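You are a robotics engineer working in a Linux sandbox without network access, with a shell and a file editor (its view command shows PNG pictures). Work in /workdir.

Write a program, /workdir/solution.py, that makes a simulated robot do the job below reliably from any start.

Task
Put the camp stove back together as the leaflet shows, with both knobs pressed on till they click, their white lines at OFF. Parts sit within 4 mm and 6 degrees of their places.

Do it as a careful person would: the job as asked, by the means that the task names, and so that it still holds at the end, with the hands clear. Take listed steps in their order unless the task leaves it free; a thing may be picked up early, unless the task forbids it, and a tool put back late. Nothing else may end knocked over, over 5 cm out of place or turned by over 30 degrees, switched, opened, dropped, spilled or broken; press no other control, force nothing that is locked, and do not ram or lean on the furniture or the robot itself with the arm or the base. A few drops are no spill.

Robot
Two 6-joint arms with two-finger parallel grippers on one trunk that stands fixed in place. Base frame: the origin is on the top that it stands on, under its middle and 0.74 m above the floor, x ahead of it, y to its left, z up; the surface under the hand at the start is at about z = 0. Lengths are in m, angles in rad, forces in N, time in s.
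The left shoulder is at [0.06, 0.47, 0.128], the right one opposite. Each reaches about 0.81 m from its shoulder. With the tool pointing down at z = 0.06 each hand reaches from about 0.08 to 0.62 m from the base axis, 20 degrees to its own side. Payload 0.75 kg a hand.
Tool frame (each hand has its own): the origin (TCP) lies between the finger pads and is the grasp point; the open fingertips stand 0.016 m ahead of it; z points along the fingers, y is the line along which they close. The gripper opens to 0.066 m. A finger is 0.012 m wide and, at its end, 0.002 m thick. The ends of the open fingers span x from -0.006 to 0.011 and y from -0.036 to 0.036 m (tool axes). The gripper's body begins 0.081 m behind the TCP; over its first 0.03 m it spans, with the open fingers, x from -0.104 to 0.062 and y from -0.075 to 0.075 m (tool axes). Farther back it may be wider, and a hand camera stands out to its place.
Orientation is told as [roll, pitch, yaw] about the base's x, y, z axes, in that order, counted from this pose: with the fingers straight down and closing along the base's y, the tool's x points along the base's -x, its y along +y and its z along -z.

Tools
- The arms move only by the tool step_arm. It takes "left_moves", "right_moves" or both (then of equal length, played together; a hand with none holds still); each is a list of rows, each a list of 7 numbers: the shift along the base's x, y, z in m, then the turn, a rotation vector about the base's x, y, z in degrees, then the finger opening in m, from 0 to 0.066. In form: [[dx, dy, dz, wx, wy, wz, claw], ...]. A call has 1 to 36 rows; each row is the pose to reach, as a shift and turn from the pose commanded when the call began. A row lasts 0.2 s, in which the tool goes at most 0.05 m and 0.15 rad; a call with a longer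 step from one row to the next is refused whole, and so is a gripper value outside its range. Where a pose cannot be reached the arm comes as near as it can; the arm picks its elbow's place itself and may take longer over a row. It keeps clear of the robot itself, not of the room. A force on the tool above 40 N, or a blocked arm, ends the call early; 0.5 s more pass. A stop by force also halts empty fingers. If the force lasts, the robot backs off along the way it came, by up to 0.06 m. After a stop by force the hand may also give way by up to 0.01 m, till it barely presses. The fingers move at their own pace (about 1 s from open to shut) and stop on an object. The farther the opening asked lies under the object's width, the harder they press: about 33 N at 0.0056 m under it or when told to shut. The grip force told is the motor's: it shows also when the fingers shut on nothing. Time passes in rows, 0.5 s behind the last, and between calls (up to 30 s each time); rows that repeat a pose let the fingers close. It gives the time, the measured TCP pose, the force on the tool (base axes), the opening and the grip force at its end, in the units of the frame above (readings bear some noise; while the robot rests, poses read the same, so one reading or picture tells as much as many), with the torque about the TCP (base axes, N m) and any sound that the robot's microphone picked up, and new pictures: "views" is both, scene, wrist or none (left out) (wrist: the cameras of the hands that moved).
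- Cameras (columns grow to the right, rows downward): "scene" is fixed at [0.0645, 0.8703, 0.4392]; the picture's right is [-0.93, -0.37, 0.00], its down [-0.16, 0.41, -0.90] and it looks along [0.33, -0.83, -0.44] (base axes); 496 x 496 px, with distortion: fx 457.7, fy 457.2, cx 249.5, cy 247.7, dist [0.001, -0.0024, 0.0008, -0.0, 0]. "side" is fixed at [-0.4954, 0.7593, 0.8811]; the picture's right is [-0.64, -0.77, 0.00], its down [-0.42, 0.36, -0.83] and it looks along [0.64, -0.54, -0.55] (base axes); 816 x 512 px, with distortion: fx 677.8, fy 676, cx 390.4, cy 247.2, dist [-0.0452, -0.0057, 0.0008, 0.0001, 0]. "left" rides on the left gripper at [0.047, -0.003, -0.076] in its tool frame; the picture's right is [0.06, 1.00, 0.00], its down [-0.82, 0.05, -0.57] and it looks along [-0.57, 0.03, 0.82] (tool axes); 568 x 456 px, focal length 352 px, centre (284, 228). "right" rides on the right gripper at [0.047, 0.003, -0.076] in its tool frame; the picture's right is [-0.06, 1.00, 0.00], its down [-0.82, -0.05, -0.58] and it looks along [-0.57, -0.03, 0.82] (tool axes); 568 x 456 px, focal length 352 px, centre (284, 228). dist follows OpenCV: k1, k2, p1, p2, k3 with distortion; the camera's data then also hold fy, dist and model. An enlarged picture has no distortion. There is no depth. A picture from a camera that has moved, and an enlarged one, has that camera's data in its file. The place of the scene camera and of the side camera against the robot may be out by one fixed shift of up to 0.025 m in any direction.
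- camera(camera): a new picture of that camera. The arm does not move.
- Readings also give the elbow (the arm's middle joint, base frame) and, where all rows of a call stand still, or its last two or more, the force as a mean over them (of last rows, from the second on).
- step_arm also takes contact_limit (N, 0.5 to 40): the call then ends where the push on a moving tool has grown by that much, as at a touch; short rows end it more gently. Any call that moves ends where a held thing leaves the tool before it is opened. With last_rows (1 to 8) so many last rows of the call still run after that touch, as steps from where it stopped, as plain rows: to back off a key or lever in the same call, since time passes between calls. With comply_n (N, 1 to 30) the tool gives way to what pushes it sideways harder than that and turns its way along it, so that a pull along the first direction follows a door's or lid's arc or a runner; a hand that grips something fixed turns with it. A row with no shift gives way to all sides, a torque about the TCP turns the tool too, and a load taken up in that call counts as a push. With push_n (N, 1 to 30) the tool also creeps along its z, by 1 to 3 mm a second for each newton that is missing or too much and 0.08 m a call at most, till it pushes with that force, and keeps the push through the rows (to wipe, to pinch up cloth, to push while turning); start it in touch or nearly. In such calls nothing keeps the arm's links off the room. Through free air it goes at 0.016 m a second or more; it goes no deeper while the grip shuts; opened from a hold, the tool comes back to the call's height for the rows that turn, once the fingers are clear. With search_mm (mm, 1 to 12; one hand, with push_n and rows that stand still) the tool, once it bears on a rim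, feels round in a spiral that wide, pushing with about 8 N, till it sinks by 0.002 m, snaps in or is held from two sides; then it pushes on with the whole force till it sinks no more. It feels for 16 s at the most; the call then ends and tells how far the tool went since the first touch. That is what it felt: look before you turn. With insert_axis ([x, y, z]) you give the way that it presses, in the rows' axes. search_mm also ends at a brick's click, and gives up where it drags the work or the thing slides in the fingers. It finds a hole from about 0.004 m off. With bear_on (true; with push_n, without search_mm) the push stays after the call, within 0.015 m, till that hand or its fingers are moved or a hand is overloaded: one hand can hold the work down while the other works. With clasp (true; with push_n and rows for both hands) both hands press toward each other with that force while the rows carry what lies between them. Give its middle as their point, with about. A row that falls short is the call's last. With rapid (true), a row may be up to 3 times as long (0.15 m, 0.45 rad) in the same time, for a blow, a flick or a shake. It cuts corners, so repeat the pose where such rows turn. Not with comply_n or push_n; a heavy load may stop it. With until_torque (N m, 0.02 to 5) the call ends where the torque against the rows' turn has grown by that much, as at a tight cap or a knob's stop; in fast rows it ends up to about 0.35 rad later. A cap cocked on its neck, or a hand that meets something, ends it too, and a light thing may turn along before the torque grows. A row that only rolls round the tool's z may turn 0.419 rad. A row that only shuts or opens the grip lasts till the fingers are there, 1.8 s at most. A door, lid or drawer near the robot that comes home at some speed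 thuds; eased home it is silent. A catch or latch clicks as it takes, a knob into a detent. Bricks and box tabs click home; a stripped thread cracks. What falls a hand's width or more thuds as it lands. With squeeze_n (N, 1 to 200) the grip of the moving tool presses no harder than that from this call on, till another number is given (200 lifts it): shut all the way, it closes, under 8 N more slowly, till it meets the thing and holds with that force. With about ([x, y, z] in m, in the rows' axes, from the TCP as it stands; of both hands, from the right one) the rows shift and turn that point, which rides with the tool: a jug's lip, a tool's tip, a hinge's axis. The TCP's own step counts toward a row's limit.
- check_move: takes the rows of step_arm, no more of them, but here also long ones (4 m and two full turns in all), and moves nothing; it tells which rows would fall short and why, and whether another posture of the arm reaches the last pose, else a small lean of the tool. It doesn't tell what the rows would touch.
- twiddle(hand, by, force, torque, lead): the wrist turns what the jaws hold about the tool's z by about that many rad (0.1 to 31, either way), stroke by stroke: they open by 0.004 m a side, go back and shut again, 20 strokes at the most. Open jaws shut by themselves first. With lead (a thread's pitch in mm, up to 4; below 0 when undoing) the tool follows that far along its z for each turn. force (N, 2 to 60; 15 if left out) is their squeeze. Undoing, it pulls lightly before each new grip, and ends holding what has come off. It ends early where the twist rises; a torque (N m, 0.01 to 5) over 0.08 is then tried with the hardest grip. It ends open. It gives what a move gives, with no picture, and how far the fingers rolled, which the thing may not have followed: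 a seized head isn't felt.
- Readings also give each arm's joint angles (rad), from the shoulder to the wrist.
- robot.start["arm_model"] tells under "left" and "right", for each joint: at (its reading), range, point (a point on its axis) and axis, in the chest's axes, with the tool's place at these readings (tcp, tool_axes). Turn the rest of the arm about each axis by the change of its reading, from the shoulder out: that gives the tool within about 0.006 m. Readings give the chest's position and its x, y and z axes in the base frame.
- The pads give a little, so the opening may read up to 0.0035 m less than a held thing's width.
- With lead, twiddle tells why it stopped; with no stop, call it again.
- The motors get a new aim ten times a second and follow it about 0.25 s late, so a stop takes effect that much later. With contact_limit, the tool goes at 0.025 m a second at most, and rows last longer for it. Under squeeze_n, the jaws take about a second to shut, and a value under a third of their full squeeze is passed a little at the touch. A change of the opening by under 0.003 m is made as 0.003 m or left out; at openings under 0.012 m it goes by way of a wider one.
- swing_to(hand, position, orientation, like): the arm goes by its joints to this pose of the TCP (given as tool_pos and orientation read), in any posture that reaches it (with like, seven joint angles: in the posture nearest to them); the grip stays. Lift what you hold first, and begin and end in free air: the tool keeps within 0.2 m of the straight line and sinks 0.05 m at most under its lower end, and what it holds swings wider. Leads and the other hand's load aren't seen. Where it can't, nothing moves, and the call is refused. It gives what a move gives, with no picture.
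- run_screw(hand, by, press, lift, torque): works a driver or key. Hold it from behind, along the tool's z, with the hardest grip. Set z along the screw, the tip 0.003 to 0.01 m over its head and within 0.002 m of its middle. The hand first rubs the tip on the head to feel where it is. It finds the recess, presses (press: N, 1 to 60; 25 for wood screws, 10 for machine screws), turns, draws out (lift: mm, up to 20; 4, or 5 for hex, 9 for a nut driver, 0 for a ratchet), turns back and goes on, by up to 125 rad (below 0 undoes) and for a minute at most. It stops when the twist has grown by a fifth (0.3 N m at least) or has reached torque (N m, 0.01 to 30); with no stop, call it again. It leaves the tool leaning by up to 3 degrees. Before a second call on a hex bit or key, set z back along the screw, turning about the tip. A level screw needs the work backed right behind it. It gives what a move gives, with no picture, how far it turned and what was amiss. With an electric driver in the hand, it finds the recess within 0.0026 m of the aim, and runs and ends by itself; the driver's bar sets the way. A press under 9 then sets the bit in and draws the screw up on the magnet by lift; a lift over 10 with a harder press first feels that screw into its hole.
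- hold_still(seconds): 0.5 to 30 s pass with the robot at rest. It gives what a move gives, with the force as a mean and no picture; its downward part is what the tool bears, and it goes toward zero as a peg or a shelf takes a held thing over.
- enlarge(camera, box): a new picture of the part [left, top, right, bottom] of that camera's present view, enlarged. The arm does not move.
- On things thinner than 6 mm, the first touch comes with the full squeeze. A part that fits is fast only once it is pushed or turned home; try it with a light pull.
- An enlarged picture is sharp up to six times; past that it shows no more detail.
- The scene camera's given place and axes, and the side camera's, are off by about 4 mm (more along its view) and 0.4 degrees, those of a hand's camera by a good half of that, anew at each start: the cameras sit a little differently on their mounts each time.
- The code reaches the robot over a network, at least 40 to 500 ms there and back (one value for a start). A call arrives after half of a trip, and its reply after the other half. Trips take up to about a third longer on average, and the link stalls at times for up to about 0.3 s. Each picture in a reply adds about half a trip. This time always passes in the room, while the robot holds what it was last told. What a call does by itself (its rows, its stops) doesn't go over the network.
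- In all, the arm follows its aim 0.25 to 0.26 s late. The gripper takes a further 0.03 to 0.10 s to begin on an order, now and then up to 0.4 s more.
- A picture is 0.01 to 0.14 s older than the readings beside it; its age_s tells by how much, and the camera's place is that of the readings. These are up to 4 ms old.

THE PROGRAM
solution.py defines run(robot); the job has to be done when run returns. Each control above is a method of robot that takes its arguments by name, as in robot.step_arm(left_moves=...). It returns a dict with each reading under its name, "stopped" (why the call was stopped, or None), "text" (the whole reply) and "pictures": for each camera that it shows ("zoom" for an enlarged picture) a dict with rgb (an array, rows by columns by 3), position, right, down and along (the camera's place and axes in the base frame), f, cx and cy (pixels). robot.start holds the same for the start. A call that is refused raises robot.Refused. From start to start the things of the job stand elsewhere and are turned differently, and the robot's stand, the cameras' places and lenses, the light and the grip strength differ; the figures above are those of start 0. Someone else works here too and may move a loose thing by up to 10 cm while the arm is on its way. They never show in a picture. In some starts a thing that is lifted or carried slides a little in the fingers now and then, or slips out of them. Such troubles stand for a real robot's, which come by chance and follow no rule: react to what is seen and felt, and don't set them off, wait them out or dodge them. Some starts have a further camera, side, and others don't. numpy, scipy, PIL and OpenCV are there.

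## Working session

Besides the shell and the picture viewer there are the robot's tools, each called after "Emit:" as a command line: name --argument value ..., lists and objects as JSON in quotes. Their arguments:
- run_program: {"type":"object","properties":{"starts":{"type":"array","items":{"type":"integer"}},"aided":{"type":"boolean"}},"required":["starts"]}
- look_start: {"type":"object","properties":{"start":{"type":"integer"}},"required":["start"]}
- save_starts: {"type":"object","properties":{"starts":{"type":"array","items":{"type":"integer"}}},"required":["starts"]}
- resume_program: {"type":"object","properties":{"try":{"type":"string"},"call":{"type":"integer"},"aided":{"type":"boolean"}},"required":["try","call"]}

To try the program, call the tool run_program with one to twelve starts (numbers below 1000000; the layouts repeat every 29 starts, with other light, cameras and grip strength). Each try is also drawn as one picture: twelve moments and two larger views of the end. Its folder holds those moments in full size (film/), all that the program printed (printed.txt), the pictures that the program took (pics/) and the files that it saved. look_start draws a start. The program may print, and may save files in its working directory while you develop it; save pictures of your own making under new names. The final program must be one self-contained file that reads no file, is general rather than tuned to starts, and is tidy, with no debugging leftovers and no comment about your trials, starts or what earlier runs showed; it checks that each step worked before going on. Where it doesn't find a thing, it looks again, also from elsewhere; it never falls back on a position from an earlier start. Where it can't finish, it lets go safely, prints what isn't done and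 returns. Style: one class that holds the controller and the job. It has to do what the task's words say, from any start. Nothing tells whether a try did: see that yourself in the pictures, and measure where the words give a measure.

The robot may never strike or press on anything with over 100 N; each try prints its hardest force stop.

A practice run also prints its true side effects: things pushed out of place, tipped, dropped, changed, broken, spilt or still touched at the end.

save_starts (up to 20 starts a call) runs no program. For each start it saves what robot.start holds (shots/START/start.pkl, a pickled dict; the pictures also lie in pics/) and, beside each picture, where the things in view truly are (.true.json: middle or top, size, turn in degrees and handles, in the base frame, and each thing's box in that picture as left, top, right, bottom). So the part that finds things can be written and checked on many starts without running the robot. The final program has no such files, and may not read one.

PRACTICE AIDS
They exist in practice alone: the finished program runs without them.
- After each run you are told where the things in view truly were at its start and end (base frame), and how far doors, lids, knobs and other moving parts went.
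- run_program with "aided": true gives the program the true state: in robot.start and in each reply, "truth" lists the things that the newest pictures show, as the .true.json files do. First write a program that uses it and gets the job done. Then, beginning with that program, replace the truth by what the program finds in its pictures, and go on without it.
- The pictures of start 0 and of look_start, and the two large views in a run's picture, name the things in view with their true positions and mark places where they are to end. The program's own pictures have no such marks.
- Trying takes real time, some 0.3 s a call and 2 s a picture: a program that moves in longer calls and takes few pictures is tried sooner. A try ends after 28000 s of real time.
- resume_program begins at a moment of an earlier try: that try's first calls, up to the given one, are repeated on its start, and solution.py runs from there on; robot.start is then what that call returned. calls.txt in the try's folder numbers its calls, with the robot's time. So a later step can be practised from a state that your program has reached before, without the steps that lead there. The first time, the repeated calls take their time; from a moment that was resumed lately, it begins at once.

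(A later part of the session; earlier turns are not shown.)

```bash
cd /workdir; sed -n 1,84p src/p4.py; sed -n 255,410p src/p4.py
```

```text
# ---------------------------------------------------------------- the controller and the job

PLAY = np.array([3.5, 20, 9.5, 5.5, 5.7, 5.5]) / 1000  # how far each joint trails its command while it moves, rad
DROOP = 0.045  # how much lower the tool hangs for each metre of reach
OPEN = 0.066
OVER_ALL = 0.102  # the tool's height at which the fingers pass over any part that lies on the table
DOWNWARD = np.array([0, 0, -1.0])
BLOCKED = 20  # the push at which the hand has surely met something, N
ATTEMPTS = 15

# Ways in which a part may have moved between the pads: its swing (degrees), then its shift along the tool's x and z.
SLIDES = [(0, 0, 0), (0, 0, 6), (0, 6, 0), (0, -6, 0), (12, 0, 0), (-12, 0, 0), (24, 0, 0), (-24, 0, 0)]

# Ways in which the stove may have been pushed.
PUSHES = [shift(x * MM, y * MM) @ spin(z=a * DEG) for x in (-12, 0, 12) for y in (-12, 0, 12) for a in (-3, 0, 3)]

# Lookouts: bearing (degrees outward), reach and height about an arm's foot, then the tool's lean and twist.
STOVE_LOOKOUTS = [(-55, 0.37, 0.24, 0, 30), (-48, 0.42, 0.22, 12, -25), (-58, 0.36, 0.2, -5, 0),
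                  (-45, 0.3, 0.27, 0, 0), (-65, 0.4, 0.25, 0, 20), (-35, 0.4, 0.25, 5, -20)]
TABLE_LOOKOUTS = [(-72, 0.25, 0.26, 26, 0), (-34, 0.26, 0.27, 22, 0), (-2, 0.25, 0.27, 24, 0), (-2, 0.42, 0.25, 12, 0),
                  (-17, 0.44, 0.24, 6, 12)]
MORE_LOOKOUTS = [(-45, 0.42, 0.25, 15, 0), (-70, 0.38, 0.25, 20, -30), (-20, 0.33, 0.25, 15, 0), (15, 0.3, 0.25, 20, 0),
                 (-55, 0.24, 0.22, 30, 0), (-10, 0.24, 0.22, 30, 0), (-8, 0.47, 0.21, 0, 0), (-25, 0.47, 0.22, 0, 0)]
PARKED = (-22, 0.33, 0.21, 0, 0)


class Setback(Exception):
    """A step didn't come off."""


class StoveAssembly:
    """Controls the two arms and does the job."""

    def __init__(self, robot):
        self.robot, self.reply = robot, robot.start
        self.arms = [self.new_arm('left', 1), self.new_arm('right', -1)]

    # ------------------------------------------------------------ the arms' state

    def new_arm(self, name, side):
        model = self.reply['arm_model'][name]
        chest = pose(np.transpose(self.reply['chest axes']), self.reply['chest position'])
        points = apply(chest, model['point'])[JOINTS]
        home = chest @ pose(Rotation.from_matrix(np.transpose(model['tool_axes'])).as_matrix(), model['tcp'])
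        arm = Rec(name=name, side=side, zero=np.array(model['at'])[JOINTS], limits=np.array(model['range'])[JOINTS].T,
                  points=points, axes=unit(np.array(model['axis'])[JOINTS] @ chest[:3, :3].T), home=home,
                  length=norm(points[2] - points[1]) + norm(points[4] - points[2]),
                  hand_length=norm(home[:3, 3] - points[4]), state=np.zeros(len(STATE_DOUBT)),
                  doubt=np.diag(STATE_DOUBT ** 2), lead=np.zeros(6), opening=OPEN, sightings=0,
                  camera_located=False, held=None, clicked=False, last_seen=None, misled=[], loose={}, placed={})
        arm.limits[1, 0], arm.limits[:, 4] = WAIST_LIMIT, (WRIST_LIMIT, arm.limits[1, 4] - 0.06)
        self.read(arm)
        shot = self.reply['pictures'][name]
        axes = Rotation.from_matrix(np.c_[shot['right'], shot['down'], shot['along']]).as_matrix()
        arm.mount = inv(chain(arm, arm.q)[0]) @ pose(axes, shot['position'])
        arm.white_balance = np.float32(shot['rgb'].mean() / shot['rgb'].mean((0, 1)))
        return arm

    def read(self, arm):
        """Takes over the newest readings of an arm."""
        reading = lambda key: self.reply[f'{arm.name}_{key}']
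        tool = pose(Rotation.from_euler('xyz', reading('orientation')).as_matrix(), reading('tool_pos')) @ DOWN
        angles = np.array(reading('joint angles'))[JOINTS]
        q = joints_for(arm, tool, angles)
        arm.q = angles if q is None or abs(q - angles).max() > 0.02 else q
        arm.width, arm.force = reading('gripper_width'), np.array(reading('contact_force'))

    def other(self, arm):
        return self.arms[arm is self.arms[0]]

    def tool(self, arm):
        return true_tool(arm, arm.q)

    def seat(self, arm, part, seen_by=None):
        """Where that arm's part belongs, by the calibration of the arm that looks at it."""
        return stove_pose((seen_by or arm).state) @ shift(part.place[0] * MM, arm.side * part.place[1] * MM, part.seat)

    def installed(self, seen_by):
        """The parts that are already on the stove, each with its pose by the calibration of that arm."""
        return [(part, self.seat(arm, part, seen_by)) for arm in self.arms for part in arm.placed.values()]

    # ------------------------------------------------------------ moving

            self.glide(arm, self.within_reach(arm, self.tool(arm) @ shift(z=-0.035)))
        arm.opening = OPEN
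        self.drive([(arm, self.sweep(arm, arm.q, self.raised(arm, arm.q, min(self.tool(arm)[2, 3] + 0.04, 0.24))))])

    def lookout(self, arm, bearing, reach, height, lean, twist):
        """The tool's pose for a lookout; it leans less where the wrist can't bend so far."""
        foot = shift(*arm.points[0, :2]) @ spin(z=arm.side * bearing * DEG)
        upright = foot @ shift(reach, 0, height) @ spin(z=arm.side * twist * DEG) @ DOWN
        poses = [self.within_reach(arm, upright @ spin(y=(lean - less) * DEG)) for less in (0, 4, 8, 12, 16)]
        return next((T for T in poses if aim(arm, T) is not None), poses[-1])

    def lookout_at(self, arm, point, distance, lean):
        """A tool pose from which the camera has a point well in view."""
        bearing = np.arctan2(*(point - arm.points[0])[1::-1])
        bearing = arm.side * max(arm.side * bearing, -70 * DEG)
        return self.within_reach(arm, shift(*point) @ spin(z=bearing) @ DOWN @ spin(y=lean * DEG) @ shift(z=-distance))

    def park(self, *arms):
        self.travel(*[(arm, self.lookout(arm, *PARKED)) for arm in arms])

    # ------------------------------------------------------------ keeping clear

    def own_room(self, arm, T, outline):
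        """How far the hand is from the arm's foot, and the upper arm from the walls, with the tool at T."""
        foot = distance(FOOT, apply(T, outline) - (*arm.points[0, :2], 0))
        if not arm.sightings:
            return foot
        return min(foot, distance(WALLS, apply(inv(stove_pose(arm.state)), [elbow_corner(arm, T)])) - 55 * MM)

    def room(self, arm, opening=None, without=None):
        """A function that tells how far the hand, with what it holds, is from other things at a tool pose."""
        stove, held, support = stove_pose(arm.state), arm.held, arm.loose.get(PAN_SUPPORT.name, without)
        things = [apply(item.T, item.part.points) for item in arm.loose.values() if item is not without]
        things += [apply(T, part.points) for part, T in self.installed(arm)]
        things = np.vstack(things + [apply(stove, cloud(POSTS + JETS + SPINDLES))])
        solids = hand(arm.width if opening is None else opening)
        outline = np.vstack([cloud(solids)] + ([apply(held.T, held.part.points)] if held else []))

        def clearance(T):
            near = apply(inv(T), things[norm(things - T[:3, 3], axis=1) < 0.22])
            gaps = [distance(solids, near), distance(FIXTURES, apply(inv(stove) @ T, outline)),
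                    self.own_room(arm, T, outline)]
            if held:
                gaps.append(distance(held.part.bulk, apply(inv(held.T), near)))
            if support is not without:
                gaps.append(distance(PAN_SUPPORT.bulk, apply(inv(support.T) @ T, outline)))
            return min(gaps)
        return clearance

    # ------------------------------------------------------------ seeing the stove

    def picture(self, arm, hide_fingers=True):
        shot = self.reply['pictures'][arm.name]
        hidden = np.ones(shot['rgb'].shape[:2], np.uint8)
        hidden[4:-4, 4:-4] = 0
        pic = Rec(smooth=cv2.GaussianBlur(shot['rgb'] * arm.white_balance, (0, 0), 0.7), hidden=hidden, q=arm.q,
                  f=shot['f'], centre=np.array([shot['cx'], shot['cy']]) - 0.5)
        return covered(pic, [(fingers(arm.width), inv(arm.mount))], 5) if hide_fingers else pic

    def look(self, *arms):
        """New pictures from the hands' cameras."""
        self.drive([(arm, [arm.q]) for arm in arms], views='wrist')
        return [self.picture(arm) for arm in arms]

    def camera(self, arm, pic):
        return true_tool(arm, pic.q) @ arm.mount

    def views(self, arm, pictures):
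        return [(pic, self.camera(arm, pic)) for pic in pictures]

    def locate_camera(self, arm):
        """Finds where the camera sits on the hand from the outline of the open fingers."""
        fit = fit_shape([(self.picture(arm, False), arm.mount)], fingers(arm.width)[:2], np.eye(4), spread(0.12, 5),
                        (30, 20, 12, 6, 3, 2), step=0.7 * MM)
        if fit.support > 0.5:
            arm.mount, arm.camera_located = inv(fit.T) @ arm.mount, True

    def expect(self, arm, pic):
        """The stove's pose in a picture by the arm's calibration, its covariance, and its slopes by the state."""
        seen = lambda x: inv(true_tool(arm, pic.q, arm.state + x) @ arm.mount) @ stove_pose(arm.state + x)
        J = slopes(seen(0), seen, len(arm.state))
        return seen(0), J @ arm.doubt @ J.T + J[:, HAND] @ spread(0.06, 0.2) @ J[:, HAND].T, J

    def learn(self, arm, pic, T):
        """Updates the arm's calibration on a picture that shows the stove at about T in the camera's frame."""
        arm.doubt = arm.doubt + np.diag(STATE_DRIFT ** 2)
        expected, doubt, J = self.expect(arm, pic)
        fit = fit_shape([(pic, np.eye(4))], STOVE, T, doubt, (3, 2), expected)
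        gain = arm.doubt @ J.T @ inv(doubt)
        arm.state, arm.doubt = arm.state + gain @ gap(expected, fit.T), arm.doubt - gain @ (doubt - fit.doubt) @ gain.T

    def sight_stove(self, arm, pic):
        """Refines the calibration on what the picture shows of the stove, which may have been pushed a little.
        Tells whether it was seen."""
        things = [(part.shape, T) for part, T in self.installed(arm)]
        things += [(owner.held.part.shape, self.shared(arm, owner) @ self.tool(owner) @ owner.held.T)
                   for owner in self.arms if owner.held]
        pic = covered(pic, [(shape, inv(self.camera(arm, pic)) @ T) for shape, T in things])
        views, (expected, doubt, _) = [(pic, np.eye(4))], self.expect(arm, pic)
        fit = fit_shape(views, STOVE, expected, doubt, (10, 6, 3, 2))
        if fit.count < 0.45 * fit.total and fit.total > 60:
            wide = doubt + spread((0, 0, 3), (12, 12, 0))
            pushed = max((fit_shape(views, STOVE, expected @ push, wide, (16, 10, 6, 3, 2), expected)
                          for push in PUSHES), key=lambda fit: fit.count)
            if pushed.count > max(2 * fit.count, 0.55 * pushed.total, 80):
                fit = pushed
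                for one in self.arms:
                    one.state[PLACE] += gap(expected, pushed.T)[[3, 4, 2]]
                    one.doubt[PLACE, PLACE] += np.diag([3 * MM, 3 * MM, 1 * DEG]) ** 2
        if fit.count < 0.5 * fit.total + 5:
            return False
        self.learn(arm, pic, fit.T)
        return True

    def shared(self, arm, owner):
        """Takes poses by the calibration of owner to those by that of arm, by way of the stove."""
        return stove_pose(arm.state) @ inv(stove_pose(owner.state))

    def find_stove(self, arm, pic):
        """Looks for the stove anywhere in the picture and calibrates on it."""
        views, cam = [(pic, np.eye(4))], self.camera(arm, pic)
        fits = [fit_shape(views, STOVE, T, spread(2, 8), (10, 6, 3, 2)) for T in stove_guesses(pic, cam)]
        best = max(fits, key=lambda fit: fit.count * fit.support, default=None)
        if not best or best.support < 0.45 or best.count < 100:
            return False
        place = (cam @ best.T)[:2, 3]
        if not arm.sightings or norm(place - arm.state[PLACE][:2]) > 0.05:
            arm.doubt[PLACE], arm.doubt[:, PLACE] = 0, 0
            arm.doubt[PLACE, PLACE] = np.diag(STATE_DOUBT[PLACE] ** 2)
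            arm.state[PLACE], arm.sightings = (*place, 0), 0
        self.learn(arm, pic, best.T)
        arm.sightings += 1
        return True

    def calibrate(self):
        """Finds the stove, and learns from several views of it where each hand really is."""
        for arm in self.arms:
            self.locate_camera(arm)
        for number, view in enumerate(STOVE_LOOKOUTS, 1):
            self.travel(*[(arm, self.lookout(arm, *view)) for arm in self.arms])
            for arm, pic in zip(self.arms, self.look(*self.arms)):
                if not arm.camera_located:
                    self.locate_camera(arm)
                if not self.find_stove(arm, pic) and arm.sightings:
                    arm.sightings += self.sight_stove(arm, pic)
            if number >= 3 and all(arm.sightings >= 3 for arm in self.arms):
                return
        if not all(arm.sightings for arm in self.arms):
            raise Setback('the stove was not found')

    # ------------------------------------------------------------ seeing the parts

    def search(self, arm, part, views, lost=False):
        """Looks for a part in views of the arm's half of the work; notes it and tells whether it was seen.

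        A part that is lost may also lie on the stove, and any way up."""
```

```bash
cd /workdir; sed -n 405,860p src/p4.py
```

```text
    # ------------------------------------------------------------ seeing the parts

    def search(self, arm, part, views, lost=False):
        """Looks for a part in views of the arm's half of the work; notes it and tells whether it was seen.

        A part that is lost may also lie on the stove, and any way up."""
        stove, known = inv(stove_pose(arm.state)), arm.loose.get(part.name)
        levels = [6 * MM] + [PLATE_HEIGHT + height * MM for height in {3, 16, 30, part.seat / MM} if lost]

        def allowed(places, level):
            x, y = np.moveaxis(places @ stove[:2, :2].T + stove[:2, 3], -1, 0)
            borne = (abs(x) < 0.135) & (abs(y) < 0.215) if level > 0.05 else (x < -0.14) | (abs(y) > 0.222)
            reach = norm(places - arm.points[0, :2], axis=-1)
            off_robot = (reach > 0.1) & (norm(places, axis=-1) > 0.13)
            near = norm(places - known.T[:2, 3], axis=-1) < 0.13 if known else True
            return borne & near & off_robot & (reach < 0.66) & (y * arm.side > -0.05) & (abs(y) < 0.65) & (x < 0.37)

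        def fit_at(group, T, thorough=False):
            group = sorted(group, key=lambda view: -shown(view, part, T) ** 2 / norm((view[1] - T)[:3, 3]))[:2]
            fit = fit_part(group, part, T, thorough)
            misled = sum(norm(fit.T[:2, 3] - place) < 15 * MM for place in arm.misled)
            taken = any(not lost or item.part.small and merit(fit_part(group, item.part, item.T)) > 0.5
                        for item in arm.loose.values() if item is not known and norm((fit.T - item.T)[:2, 3]) < 25 * MM)
            twin = any(other is part and norm((fit.T - T)[:2, 3]) < 0.05 for other, T in self.installed(arm))
            fit.count *= misled < 2 and not taken and not twin and credible(group, part, fit)
            return fit

        fits = [fit_at(views, T) for T in (arm.last_seen, self.seat(arm, part)) if T is not None and lost]
        middle = arm.points[0, :2] + (0.27, -0.13 * arm.side)
        for group in [views] + [[view] for view in views if len(views) > 1]:
            for level in levels:
                for T in part_guesses(group, part, middle, level, lambda places: allowed(places, level)):
                    fit = fit_at(group, T)
                    if allowed(fit.T[:2, 3], level):
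                        fits.append(fit)
                        if merit(fit) > 0.62:
                            break
            fits.sort(key=merit, reverse=True)
            if lost and fits and merit(fits[0]) < 0.62:
                fits = [fit_at(views, fit.T, True) for fit in fits[:4]]
            best = max(fits, key=merit, default=None)
            if best and merit(best) > 0.5:
                arm.loose[part.name] = Rec(part=part, T=best.T)
                return True
        return False

    def survey(self):
        """Looks over the table on both sides and notes where the parts lie."""
        pictures = []
        for view in TABLE_LOOKOUTS:
            self.travel(*[(arm, self.lookout(arm, *view)) for arm in self.arms])
            pictures.append(self.look(*self.arms))
        for arm, own in zip(self.arms, zip(*pictures)):
            for pic in own:
                self.sight_stove(arm, pic)
            for part in PARTS:
                self.search(arm, part, self.views(arm, own))

    def locate(self, arm, part):
        """The part as last seen. If it is lost, the arm looks for it round that place and then all over its side."""
        if part.name in arm.loose:
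            return arm.loose[part.name]
        goals = [self.lookout(arm, *view) for view in TABLE_LOOKOUTS + MORE_LOOKOUTS]
        if arm.last_seen is not None:
            place = arm.last_seen[:2, 3]
            goals.sort(key=lambda T: norm(apply(T, (-0.05, 0, 0.23))[:2] - place))
            goals.insert(0, self.lookout_at(arm, np.r_[place - 0.05 * unit(place - arm.points[0, :2]), 0], 0.23, 0))
        arm.opening, room = OPEN, self.room(arm, OPEN)
        for goal in (T for T in goals if room(T) > 15 * MM and aim(arm, T) is not None):
            self.travel((arm, goal))
            pic, = self.look(arm)
            self.sight_stove(arm, pic)
            if self.search(arm, part, self.views(arm, [pic]), lost=True):
                return arm.loose[part.name]
        arm.misled = []
        raise Setback('it is nowhere to be seen')

    def forget(self, arm, item):
        arm.last_seen = arm.loose.pop(item.part.name).T

    def inspect(self, arm, item):
        """Looks from above at a part and at what lies round it, for any of it may have been moved."""
        views, part = self.views(arm, self.look(arm)), item.part
        fit = fit_part(views, part, item.T)
        if merit(fit) < part.sure:
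            fit = fit_part(views, part, item.T, True)
        there = merit(fit) > (0.55 if part.shape is SHIELD else 0.4) and credible(views, part, fit)
        if there:
            item.T = fit.T
        else:
            self.forget(arm, item)
            arm.misled.append(item.T[:2, 3])
            self.search(arm, part, views, lost=True)
        for other in [other for other in arm.loose.values() if other.part is not part]:
            if merit(fit_part(views, other.part, other.T)) > 0.4 or self.search(arm, other.part, views):
                continue
            if other.part is PAN_SUPPORT and shown(views[0], other.part, other.T) > 0.3:
                self.forget(arm, other)
                raise Setback('something next to it was moved')
        if not there:
            raise Setback('it is not where it was')

    def refit(self, arm, item):
        """Measures a part from close by."""
        part = item.part
        fit = fit_part(self.views(arm, self.look(arm)), part, item.T)
        if len(part.turns) > 4:
            fit.T = fit.T @ spin(z=-heading(inv(item.T) @ fit.T))
        if merit(fit) < (0.2 if part.shape is SHIELD else 0.4) or norm(gap(item.T, fit.T)[:3]) > 20 * DEG:
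            self.forget(arm, item)
            raise Setback('it is not where it was')
        item.T = fit.T

    def stove_views(self, arm, watchers):
        """New views from the watching arms, calibrated on the stove and given in the frame of arm."""
        views = []
        for watcher, pic in zip(watchers, self.look(*watchers)):
            self.sight_stove(watcher, pic)
            if watcher is not arm:
                things = [(part.shape, T) for part, T in self.installed(watcher)]
                things.append((hand(arm.width), self.shared(watcher, arm) @ self.tool(arm)))
                pic = covered(pic, [(shape, inv(self.camera(watcher, pic)) @ T) for shape, T in things])
            views.append((pic, self.shared(arm, watcher) @ self.camera(watcher, pic)))
        return views

    def measure_held(self, arm, watchers):
        """Measures how the part sits in the fingers, where it may have slid or swung between the pads."""
        held, views = arm.held, self.stove_views(arm, watchers)
        views = [(pic, inv(self.tool(arm)) @ cam) for pic, cam in views]
        slid = lambda x: nudge(shift(*PAD), x) @ shift(*-PAD) @ held.T
        J = slopes(held.T, slid, 6)
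        doubt = J @ spread((1.5, 5, 1.5), (4, 0.7, 4)) @ J.T
        fits = []
        for pitch, x, z in SLIDES:
            T = slid(np.array([0, pitch * DEG, 0, x * MM, 0, z * MM]))
            fits.append(fit_face(views[1], held.part, T) if held.part.shape is SHIELD else
                        fit_shape(views, held.part.shape, T, doubt, (16, 10, 5, 3, 2), step=1.0 * MM))
            if merit(fits[-1]) > 0.65:
                break
        best = max(fits, key=merit)
        if merit(best) > 0.4:
            held.T = best.T
        if tilt(held.T @ held.plan.hold) > 22 * DEG:
            raise Setback('it has swung in the fingers')
        return merit(best) > 0.4

    def observe(self, arm, part, watchers, T):
        """Looks how a part that was left at T sits, and notes it if it is seen."""
        views, arm.last_seen = self.stove_views(arm, watchers), T
        fit = fit_face(views[1], part, T) if part.shape is SHIELD else fit_placed(views, part, T)
        if merit(fit) > 0.35 and credible(views[-1:], part, fit):
            arm.loose[part.name] = Rec(part=part, T=fit.T)

    def misfit(self, arm, item=None):
        """How far a loose part, or else the held one, is from its seat: sideways, upward, and by which angle."""
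        part, T = (item.part, item.T) if item else (arm.held.part, self.tool(arm) @ arm.held.T)
        D = inv(self.seat(arm, part)) @ T
        askew = 0 if len(part.turns) > 4 else min(abs(np.angle(np.exp(1j * (heading(D) - part.turns)))))
        return norm(apply(D, (0, 0, part.height / 2))[:2]), D[2, 3], max(tilt(D), askew)

    def seated(self, arm, item=None):
        aside, up, angle = self.misfit(arm, item)
        return aside < 3.2 * MM and -4 * MM < up < 2.5 * MM and angle < 4.5 * DEG

    # ------------------------------------------------------------ choosing a grasp

    def cheapest(self, arm, options, room):
        """The best of some options, each a cost, a key and the tool's poses for it, the one at the work first."""
        def strain(poses):
            T = poses[0]
            outward = unit(T[:2, 3] - arm.points[0, :2])
            spare = arm.length - max(stretch(arm, P) for P in poses)
            return (0.5 * np.arccos(np.clip(-unit(T[:2, 0]) @ outward, -1, 1)) ** 2 / np.pi + 2 * tilt(T @ DOWN) ** 2
                    + (3 * max(0, 1 - spare / 0.03) ** 2 if spare > 8 * MM and T[2, 2] < -0.4 else np.inf))

        best, options = (np.inf, None), [(cost + strain(poses), key, poses) for cost, key, poses in options]
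        for cost, key, poses in sorted(options, key=lambda option: option[0]):
            if cost >= best[0]:
                break
            cost += room(poses)
            if cost < best[0] and all(aim(arm, T) is not None for T in poses):
                best = cost, key
        return best

    def way_out(self, arm, item):
        """The level shift that brings a part out from under the loose pan support; zero if it doesn't lie there."""
        support = arm.loose.get(PAN_SUPPORT.name, item)
        place = apply(inv(support.T) @ item.T, (0, 0, item.part.height / 2))
        axis = abs(place[:2]).argmax()
        depth = 0 if support is item else max(LEG * MM + item.part.radius + 16 * MM - abs(place[axis]), 0)
        return depth * np.sign(place[axis]) * support.T[:2, axis]

    def pick_poses(self, arm, item, stance, hold):
        """The tool's poses to take a part: on it, just clear of it, looking at it, and with it lifted."""
        part, T = item.part, item.T @ stance
        lowest = apply(T, part.points)[:, 2].min()
        grasp = shift(z=max(PLATE_HEIGHT - lowest, 0) if lowest > 0.04 else 0) @ T @ hold
        depth = (part.height - hold[2, 3] if hold[2, 2] < -0.8 else part.radius) + 16 * MM
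        lift = shift(*self.way_out(arm, item), max(0.04 - lowest, part.entry + 0.018))
        return grasp, grasp @ shift(z=-depth - 10 * MM), grasp @ shift(z=-depth - 0.045), lift @ grasp

    def place_poses(self, part, T, hold):
        """The tool's poses to put a part in: seated, hovering, and drawn back empty."""
        return T @ hold, shift(z=part.hover) @ T @ hold, T @ hold @ shift(z=-0.035)

    def rests(self, arm, part, hold, lean, lying):
        """Ways to set a part down on the free spot of the plate, each a cost and a pose counted from the part's seat.

        Where the hand can't lean far enough to bring it upright, it is left on its edge, from which it tips over.
        Failing that it is brought there as it lies, for there the hand has more room to lean."""
        spot = shift(*np.subtract(REST, part.place) * (MM, arm.side * MM), -part.seat)
        points = apply(lying, part.points)
        elsewhere = norm(points.mean(0) - (self.seat(arm, part) @ spot)[:3, 3]) > 0.04
        ways = [(10, shift(*-points.mean(0)[:2], -points[:, 2].min()) @ lying)] if elsewhere else []
        for tip in {max(abs(lean) - most * DEG, 0) for most in (30, 45, 60)}:
            T = spin(*-np.sign(lean) * tip * hold[:3, 1])
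            edge = part.points[apply(T, part.points)[:, 2].argmin()]
            if tip < 95 * DEG:
                ways.append((1.5 + tip + 4 * (tip > 80 * DEG), shift(*edge * (1, 1, 0) - apply(T, edge)) @ T))
        return [(cost, spot @ spin(z=angle * DEG) @ T) for cost, T in ways for angle in range(0, 360, 15)]

    def plan(self, arm, item):
        """Chooses how to hold a part, so that the hand has room and reach both where it lies and where it goes."""
        part, seat = item.part, self.seat(arm, item.part)
        rooms = {opening: self.room(arm, opening, item) for opening in {style.opening for style in part.grips}}
        outlines = {opening: np.vstack([solid.corners for solid in hand(opening)]) for opening in rooms}
        lowest = apply(item.T, part.points)[:, 2].min()
        floor = PLATE_HEIGHT if lowest > 0.04 else min(lowest + 3 * MM, BOARD_HEIGHT)
        squeeze = lambda gap, wanted: 4 * max(0, 1 - gap / wanted) ** 2 + 20 * (gap < 0)

        def at_pick(poses):
            below = apply(poses[0], outlines[style.opening])[:, 2].min() - floor
            return squeeze(min(map(rooms[style.opening], poses)), 15 * MM) + squeeze(below, 5 * MM)

        def at_seat(poses):
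            return squeeze(min(map(rooms[style.opening], poses)) + 5 * MM, 12 * MM)

        turns = [(0, spin(z=angle)) for angle in part.turns]
        rocked = [(0.8, S @ spin(x=s * 3.5 * DEG)) for _, S in turns for s in SIDES if part.shape is SHIELD]
        stances = turns + [(cost, S) for cost, S in rocked if tilt(item.T @ S) < 5.5 * DEG]
        best = 20, None
        for style, lean in ((style, lean) for style in part.grips for lean in style.leans):
            hold, least = style.hold(lean), 3 * lean ** 2 if style.firm else 1.5
            if least >= best[0]:
                continue
            options = [(cost, S, self.pick_poses(arm, item, S, hold)) for cost, S in stances]
            pick = self.cheapest(arm, options, at_pick)
            if least + pick[0] < best[0]:
                targets = ([(least, S) for _, S in turns] if style.firm else
                           self.rests(arm, part, hold, lean, item.T @ pick[1]))
                options = [(cost, S, self.place_poses(part, seat @ S, hold)) for cost, S in targets]
                place = self.cheapest(arm, options, at_seat)
                if pick[0] + place[0] < best[0]:
                    best = pick[0] + place[0], Rec(style=style, hold=hold, stance=pick[1], target=place[1])
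        if not best[1]:
            self.forget(arm, item)
            raise Setback('there is no room to take it')
        return best[1]

    # ------------------------------------------------------------ the steps

    def visit(self, arm, item):
        """Brings the open hand over a part and inspects it."""
        part, arm.opening = item.part, OPEN
        if part.shape is SHIELD:
            self.travel((arm, self.lookout_at(arm, apply(item.T, (0, 0, part.height / 2)), 0.13, -25)))
        else:
            plan = self.plan(arm, item)
            above = self.pick_poses(arm, item, plan.stance, plan.hold)[2]
            self.travel((arm, self.within_reach(arm, shift(z=max(OVER_ALL - above[2, 3], 0)) @ above)))
        self.inspect(arm, item)

    def pick(self, arm, item):
        """Takes a part that has just been visited, and lifts it."""
        part, plan = item.part, self.plan(arm, item)
        poses = lambda: self.pick_poses(arm, item, plan.stance, plan.hold)
        arm.opening = plan.style.opening
        if norm(gap(self.tool(arm), poses()[2])[:3]) > 20 * DEG:
            self.travel((arm, poses()[2]))
        self.glide(arm, poses()[1])
        self.refit(arm, item)
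        (grasp, _, _, lifted), way_out = poses(), self.way_out(arm, item)
        short, aside = self.approach(arm, grasp, PAD, grasp[:3, 2])
        if short > 4 * MM or aside > 4 * MM:
            raise Setback('the fingers did not get to it')
        self.set_fingers(arm, 0)
        if not max(plan.style.width - 4.5 * MM, 1 * MM) < arm.width < plan.style.width + 2 * MM:
            self.forget(arm, item)
            raise Setback('the fingers missed it')
        squared = nudge(plan.hold, gap(grasp, self.tool(arm)) * (0, 1, 0, 1, 0, 1))
        arm.held = Rec(part=part, T=inv(squared), plan=plan, origin=item.T @ plan.stance)
        arm.clicked &= part.shape is not KNOB
        del arm.loose[part.name]
        if way_out.any():
            self.glide(arm, shift(z=8 * MM) @ grasp)
            self.glide(arm, shift(*way_out, 8 * MM) @ grasp)
        self.glide(arm, lifted)

    def sink(self, arm, goal):
        """Lowers the held part straight down to the height that it has with the tool at goal, letting it be guided."""
        depth = (self.tool(arm) - goal)[2, 3]
        count = int(np.ceil(depth / (7 * MM)))
        for _ in range(count):
            self.step(arm, arm.held.T[:3, 3], depth / count * DOWNWARD, self.tool(arm)[:3, :3])

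    def press_on(self, arm):
        """Lets the held knob feel for its spindle, and presses it down till it clicks."""
        for force in (20, 30):
            self.drive([(arm, [arm.q] * 8)], push_n=force, search_mm=5, insert_axis=DOWNWARD.tolist())
            arm.clicked = any(sound in str(self.reply.get('heard')) for sound in ('snap', 'click'))
            if arm.clicked or not 0 < self.misfit(arm)[1] < 7 * MM:
                break
        return arm.clicked

    def insert(self, arm, watchers, goal):
        """Lowers the hovering part into its seat; goal(height) is the tool's pose with the part that high above it."""
        held, part = arm.held, arm.held.part
        lower = lambda height: self.approach(arm, goal(height), held.T[:3, 3], DOWNWARD)
        measured = self.measure_held(arm, watchers)
        lower(part.entry + 10 * MM)
        if not (self.measure_held(arm, watchers) or measured) or lower(part.entry + 3 * MM)[1] > 1.8 * MM:
            return False
        if part.shape is KNOB:
            return self.press_on(arm)
        if part.shape is SHIELD:
            self.sink(arm, goal(part.entry - 9 * MM))
            self.measure_held(arm, watchers)
            _, up, angle = self.misfit(arm)
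            if up > part.entry - 4 * MM or angle > 4 * DEG:
                return False
            lower(5 * MM)
        for depth in (1 * MM, 3 * MM):
            if self.misfit(arm)[1] > 1 * MM:
                self.sink(arm, goal(-depth))
        self.measure_held(arm, watchers)
        return self.seated(arm)

    def place(self, arm):
        """Carries the held part to the stove, puts it in, lets go and looks how it sits."""
        held, part = arm.held, arm.held.part
        seat = lambda: self.seat(arm, part) @ held.plan.target
        if not held.plan.style.firm:
            self.set_down(arm, seat())
            return self.let_go(arm)
        goal = lambda height: shift(z=height) @ seat() @ inv(held.T)
        goals = [(arm, goal(part.hover))]
        if part.shape is SHIELD:
            across = stove_pose(self.other(arm).state) @ shift(SLOT[0] * MM, -0.06 * arm.side, 0.16)
            across = across @ spin(z=arm.side * np.pi / 2) @ DOWN @ spin(y=-20 * DEG)
            goals.append((self.other(arm), self.within_reach(self.other(arm), across)))
        watchers = [watcher for watcher, _ in goals]
        self.travel(*goals)
        for _ in range(4):
            if self.insert(arm, watchers, goal):
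                break
            self.glide(arm, shift(z=goal(part.hover)[2, 3] - self.tool(arm)[2, 3]) @ self.tool(arm))
        else:
            raise Setback('it would not go into its seat')
        self.let_go(arm)
        self.observe(arm, part, watchers, seat())
        if len(watchers) > 1:
            self.park(self.other(arm))

    def set_down(self, arm, T):
        """Sets the held part down at T, with the hand turned as planned even if the part has swung."""
        held, part, arm.last_seen = arm.held, arm.held.part, T
        grasp = T @ held.plan.hold
        planned, now = apply(T, part.points), apply(grasp @ held.T, part.points)
        goal = shift(*(planned - now).mean(0)[:2], max(planned[:, 2].min() - now[:, 2].min(), -3 * MM)) @ grasp
        self.travel((arm, self.within_reach(arm, shift(z=part.entry + 0.03) @ goal)))
        self.glide(arm, shift(z=part.entry + 0.015) @ goal)
        self.approach(arm, goal, held.T[:3, 3], DOWNWARD)

    def put_back(self, arm):
        """Sets down what the hand holds where it was taken."""
        if arm.held:
            self.set_down(arm, arm.held.origin)
            arm.loose[arm.held.part.name] = Rec(part=arm.held.part, T=arm.held.origin)

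    def covers(self, arm, part, stuck):
        """Whether the loose pan support stands over a small part, or next to a part with which the arm is stuck."""
        if part is PAN_SUPPORT or PAN_SUPPORT.name in arm.placed:
            return False
        support = self.locate(arm, PAN_SUPPORT)
        if not stuck:
            return part.small and self.way_out(arm, self.locate(arm, part)).any()
        place = arm.loose[part.name].T if part.name in arm.loose else arm.last_seen
        return place is None or abs((inv(support.T) @ place)[:2, 3]).max() < 0.17

    def stand_aside(self, arm, support):
        """Moves the pan support to the freest spot beside the stove."""
        self.visit(arm, support)
        self.pick(arm, support)
        held, room = arm.held, self.room(arm)

        def freedom(T):
            grasp = T @ held.plan.hold
            return 0 if aim(arm, grasp) is None else min(room(grasp), norm((T - held.origin)[:3, 3]) - 0.13)

        grid = [(x * MM, arm.side * y * MM, 0) for x in range(-200, 201, 20) for y in range(300, 451, 25)]
        places = apply(stove_pose(arm.state), grid)
        spot = max((shift(x, y, 4 * MM) @ spin(z=heading(held.origin)) for x, y, _ in places), key=freedom)
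        if freedom(spot) > 8 * MM:
            held.origin = spot
        self.put_back(arm)
        self.let_go(arm)

    def recover(self, arm):
        """After a setback: sets down what the hand holds, and draws the hands clear. Each gets a second try."""
        for action, one in [(self.put_back, arm), (self.let_go, arm), (self.park, self.other(arm))]:
            for _ in range(2):
                with suppress(Setback):
                    action(one)
                    break

    def install(self, arm, part):
        """Puts one part in its place, starting over till it is seen to sit there."""
        arm.misled = []
        done = lambda item: self.seated(arm, item) and (arm.clicked or part.shape is not KNOB)
        for attempt in range(1, ATTEMPTS + 1):
            try:
                if self.covers(arm, part, stuck=attempt % 4 == 0):
                    self.stand_aside(arm, arm.loose[PAN_SUPPORT.name])
                item = self.locate(arm, part)
                if not done(item):
                    self.visit(arm, item)
                if done(item):
                    arm.placed[part.name], arm.last_seen = arm.loose.pop(part.name).part, None
                    with suppress(Setback):
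                        self.park(arm)
                    return
                self.pick(arm, item)
                self.place(arm)
            except Setback as setback:
                print(f'Setback with the {arm.name} {part.name}: {setback}')
                self.recover(arm)
        raise Setback(f'the {arm.name} {part.name} could not be put in its place')

    def run(self):
        """Does the job in the leaflet's order. If anything stops it, the hands let go and what is left is told."""
        try:
            self.calibrate()
            self.survey()
            for part in PARTS:
                for arm in self.arms:
                    self.install(arm, part)
        except Exception as trouble:
            print('Stopped:', trouble)
            for arm in self.arms:
                self.recover(arm)
        missing = [f'{arm.name} {part.name}' for part in PARTS for arm in self.arms if part.name not in arm.placed]
        print('Not done: ' + ', '.join(missing) if missing else 'The stove is assembled.')


def run(robot):
    StoveAssembly(robot).run()
```

```bash
cd /workdir; cat dev/x_review.py; echo ------; cat dev/snap.py; echo ------; cat dev/build.sh; echo ------; cat dev/dbg.py; ls runs | tail -20
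```

```text
def _job(robot):
    S = StoveAssembly(robot); S.run()
    if any(len(a.placed) < 7 for a in S.arms): return
    for n, view in enumerate(STOVE_LOOKOUTS):
        S.travel(*[(a, S.lookout(a, *view)) for a in S.arms])
        pics = S.look(*S.arms)
        _say('REVIEW', n, len(robot.log) - 1, [S.sight_stove(a, p) for a, p in zip(S.arms, pics)])
        _pk.dump([{k: getattr(a, k) for k in ('state', 'doubt', 'mount', 'q', 'width')} for a in S.arms], open('review%d.pkl' % (len(robot.log) - 1), 'wb'))
    S.park(*S.arms)
------
exec(open('/workdir/dev/off.py').read())
import copy
class Stop(BaseException): pass
KEYS=('state','doubt','mount','q','width','lead','opening','sightings','camera_located','last_seen','misled','clicked','force')
def snapshot(run,method,calls,path):
    """Saves the arms' state on entering method at those calls."""
    out={}
    def h(S,i,orig,*a,**k):
        if i in calls and i not in out:
            out[i]=[dict({k:copy.deepcopy(getattr(x,k)) for k in KEYS},loose={n:v.T.copy() for n,v in x.loose.items()},placed=list(x.placed),held=x.held and (x.held.part.name,x.held.T.copy())) for x in S.arms]
            if i==max(calls): raise Stop()
        return orig()
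    try: replay(run,{method:h})
    except Stop: pass
    pickle.dump(out,open(path,'wb')); print(sorted(out))
BY={p.name:p for p in PARTS}
def restore(L,snap,i):
    R=Replay(L); S=StoveAssembly(R); R.i=i; S.reply=dec(L[i][2])
    for x,d in zip(S.arms,snap[i]):
        for k in KEYS: setattr(x,k,copy.deepcopy(d[k]))
        x.loose={n:Rec(part=BY[n],T=T) for n,T in d['loose'].items()}; x.placed={n:BY[n] for n in d['placed']}
        if d['held']: x.held=Rec(part=BY[d['held'][0]],T=d['held'][1])
    return S
------
#!/bin/bash
cd /workdir
if [ "$1" = final ]; then cat src/p?.py > solution.py; else cat src/p?.py dev/dbg.py $1 > solution.py; fi
python -m py_compile solution.py && wc -l solution.py
------

# ======== development only ========
import pickle as _pk, time as _tm, traceback as _tb
np.set_printoptions(suppress=True, linewidth=200, precision=1)
_out = []
_print = print
def _say(*a): _out.append(' '.join(map(str, a)))
def print(*a): _say('PRINT', *a); _print(*a)
def _g(x): return 'rot%s pos%s' % (np.round(x[:3] / DEG, 1), np.round(x[3:] / MM, 1))
class _Logged:
    def __init__(s, robot):
        s._r, s.start, s.Refused, s.log = robot, robot.start, robot.Refused, []
        s._add('start', {}, robot.start)
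    def _add(s, name, k, r):
        r = dict(r)
        if 'pictures' in r:
            r['pictures'] = {c: {**p, 'rgb': cv2.imencode('.png', p['rgb'], [cv2.IMWRITE_PNG_COMPRESSION, 1])[1]} for c, p in r['pictures'].items()}
        s.log.append((name, k, r))
    def __getattr__(s, name):
        def call(**k):
            try: r = getattr(s._r, name)(**k)
            except s.Refused as e:
                s.log.append((name, k, {'refused': str(e)})); _say('REFUSED', name, e); raise
            s._add(name, k, r)
            odd = {a: b for a, b in r.items() if a not in s.start and not any(w in a for w in ('allow a turn', 'mean', 'hardest press', 'stops so far'))}
            if name != 'check_move' and (odd or r.get('stopped')): _say('   #%d' % (len(s.log) - 1), name, r.get('stopped'), odd)
            return r
        return call
def _trace(name, show):
    f = getattr(StoveAssembly, name, None)
    if f is None: return
    def g(self, *a, **k):
        try: r = f(self, *a, **k)
        except Setback as e:
            _say('#%d' % (len(self.robot.log) - 1), name, 'SETBACK', e); raise
        try: text = show(self, r, *a, **k)
        except Exception as e: text = 'trace failed %r' % e
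        if text: _say('#%d t%.0f' % (len(self.robot.log) - 1, self.reply['time_s']), name, text)
        return r
    setattr(StoveAssembly, name, g)
_fits = []
_fs = fit_shape
def fit_shape(*a, **k):
    f = _fs(*a, **k); _fits.append(f); del _fits[:-12]; return f
def _p(T): return '%s tilt %.0f head %.0f' % (np.round(T[:3, 3] / MM, 1), tilt(T) / DEG, heading(T) / DEG)
_fpl = fit_placed
def fit_placed(views, part, T):
    f = _fpl(views, part, T); _say('#', 'placed', _g(gap(T, f.T)), round(float(merit(f)), 2)); return f
_trace('find_stove', lambda s, r, arm, pic: '' if r else '%s failed' % arm.name)
_trace('calibrate', lambda s, r: '%s' % [(a.sightings, a.state[PLACE] * 1000) for a in s.arms])
_trace('search', lambda s, r, arm, part, *a, **k: (r or k.get('lost') or part.name not in arm.loose) and '%s %s %s' % (arm.name, part.name, r and _p(arm.loose[part.name].T)))
_trace('inspect', lambda s, r, arm, item: _p(item.T))
_last = []
_fp = fit_part
def fit_part(*a, **k):
    f = _fp(*a, **k); _last[:] = [f]; return f
_trace('refit', lambda s, r, arm, item, *a: 'm%.2f %s' % (merit(_last[0]), _p(item.T)))
_trace('plan', lambda s, r, arm, item: '%s %s w%.0f lean %.0f pick %.0f place %.0f' % (arm.name, item.part.name, r.style.width / MM, np.arctan2(r.hold[2, 0], -r.hold[2, 2]) / DEG, heading(item.T @ r.stance @ r.hold @ DOWN) / DEG, heading(r.target @ r.hold @ DOWN) / DEG) + ' ROCK' * int(tilt(r.stance) > .01) + ('' if r.style.firm else ' REST tip %.0f' % (tilt(r.target) / DEG)))
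_trace('measure_held', lambda s, r, arm, w: '%s seen%s m%.2f w%.1f %s off %s' % (r, ''.join(_seen[-len(w):]), merit(_fits[-1]), arm.width / MM, _g(gap(DOWN, arm.held.T)), _g(gap(s.seat(arm, arm.held.part) @ arm.held.plan.target, s.tool(arm) @ arm.held.T))))
_seen = []
_trace('sight_stove', lambda s, r, arm, pic: '' if _seen.append('-+'[int(r)]) or r or _fits[-1].total < 25 else '%s no: n %.0f/%d' % (arm.name, _fits[-1].count, _fits[-1].total))
_trace('approach', lambda s, r, *a, **k: 'short %.1f aside %.1f' % (r[0] / MM, r[1] / MM))
_trace('insert', lambda s, r, *a: '' if r else 'FAILED')
for _n in ('pick', 'place', 'locate', 'put_back', 'set_down', 'let_go', 'park', 'survey'): _trace(_n, lambda *a, **k: '')
_trace('install', lambda s, r, arm, part: 'DONE %s %s' % (arm.name, part.name))
def _job(robot): StoveAssembly(robot).run()
def run(robot):
    robot = _Logged(robot)
    try: _job(robot)
    except Exception: _print(_tb.format_exc()); _say(_tb.format_exc())
    finally:
        _pk.dump(robot.log, open('log.pkl', 'wb')); open('trace.txt', 'w').write('\n'.join(_out) + '\n')
034_start2012
034_start2013
034_start2014
034_start2015
034_start2016
034_start2017
034_start2018
034_start2019
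034_start2020
034_start2021
034_start2022
034_start2023
035_start2014
035_start2021
036_start2014
036_start2021
036_start2022
036_start2024
036_start2025
036_start2026
```

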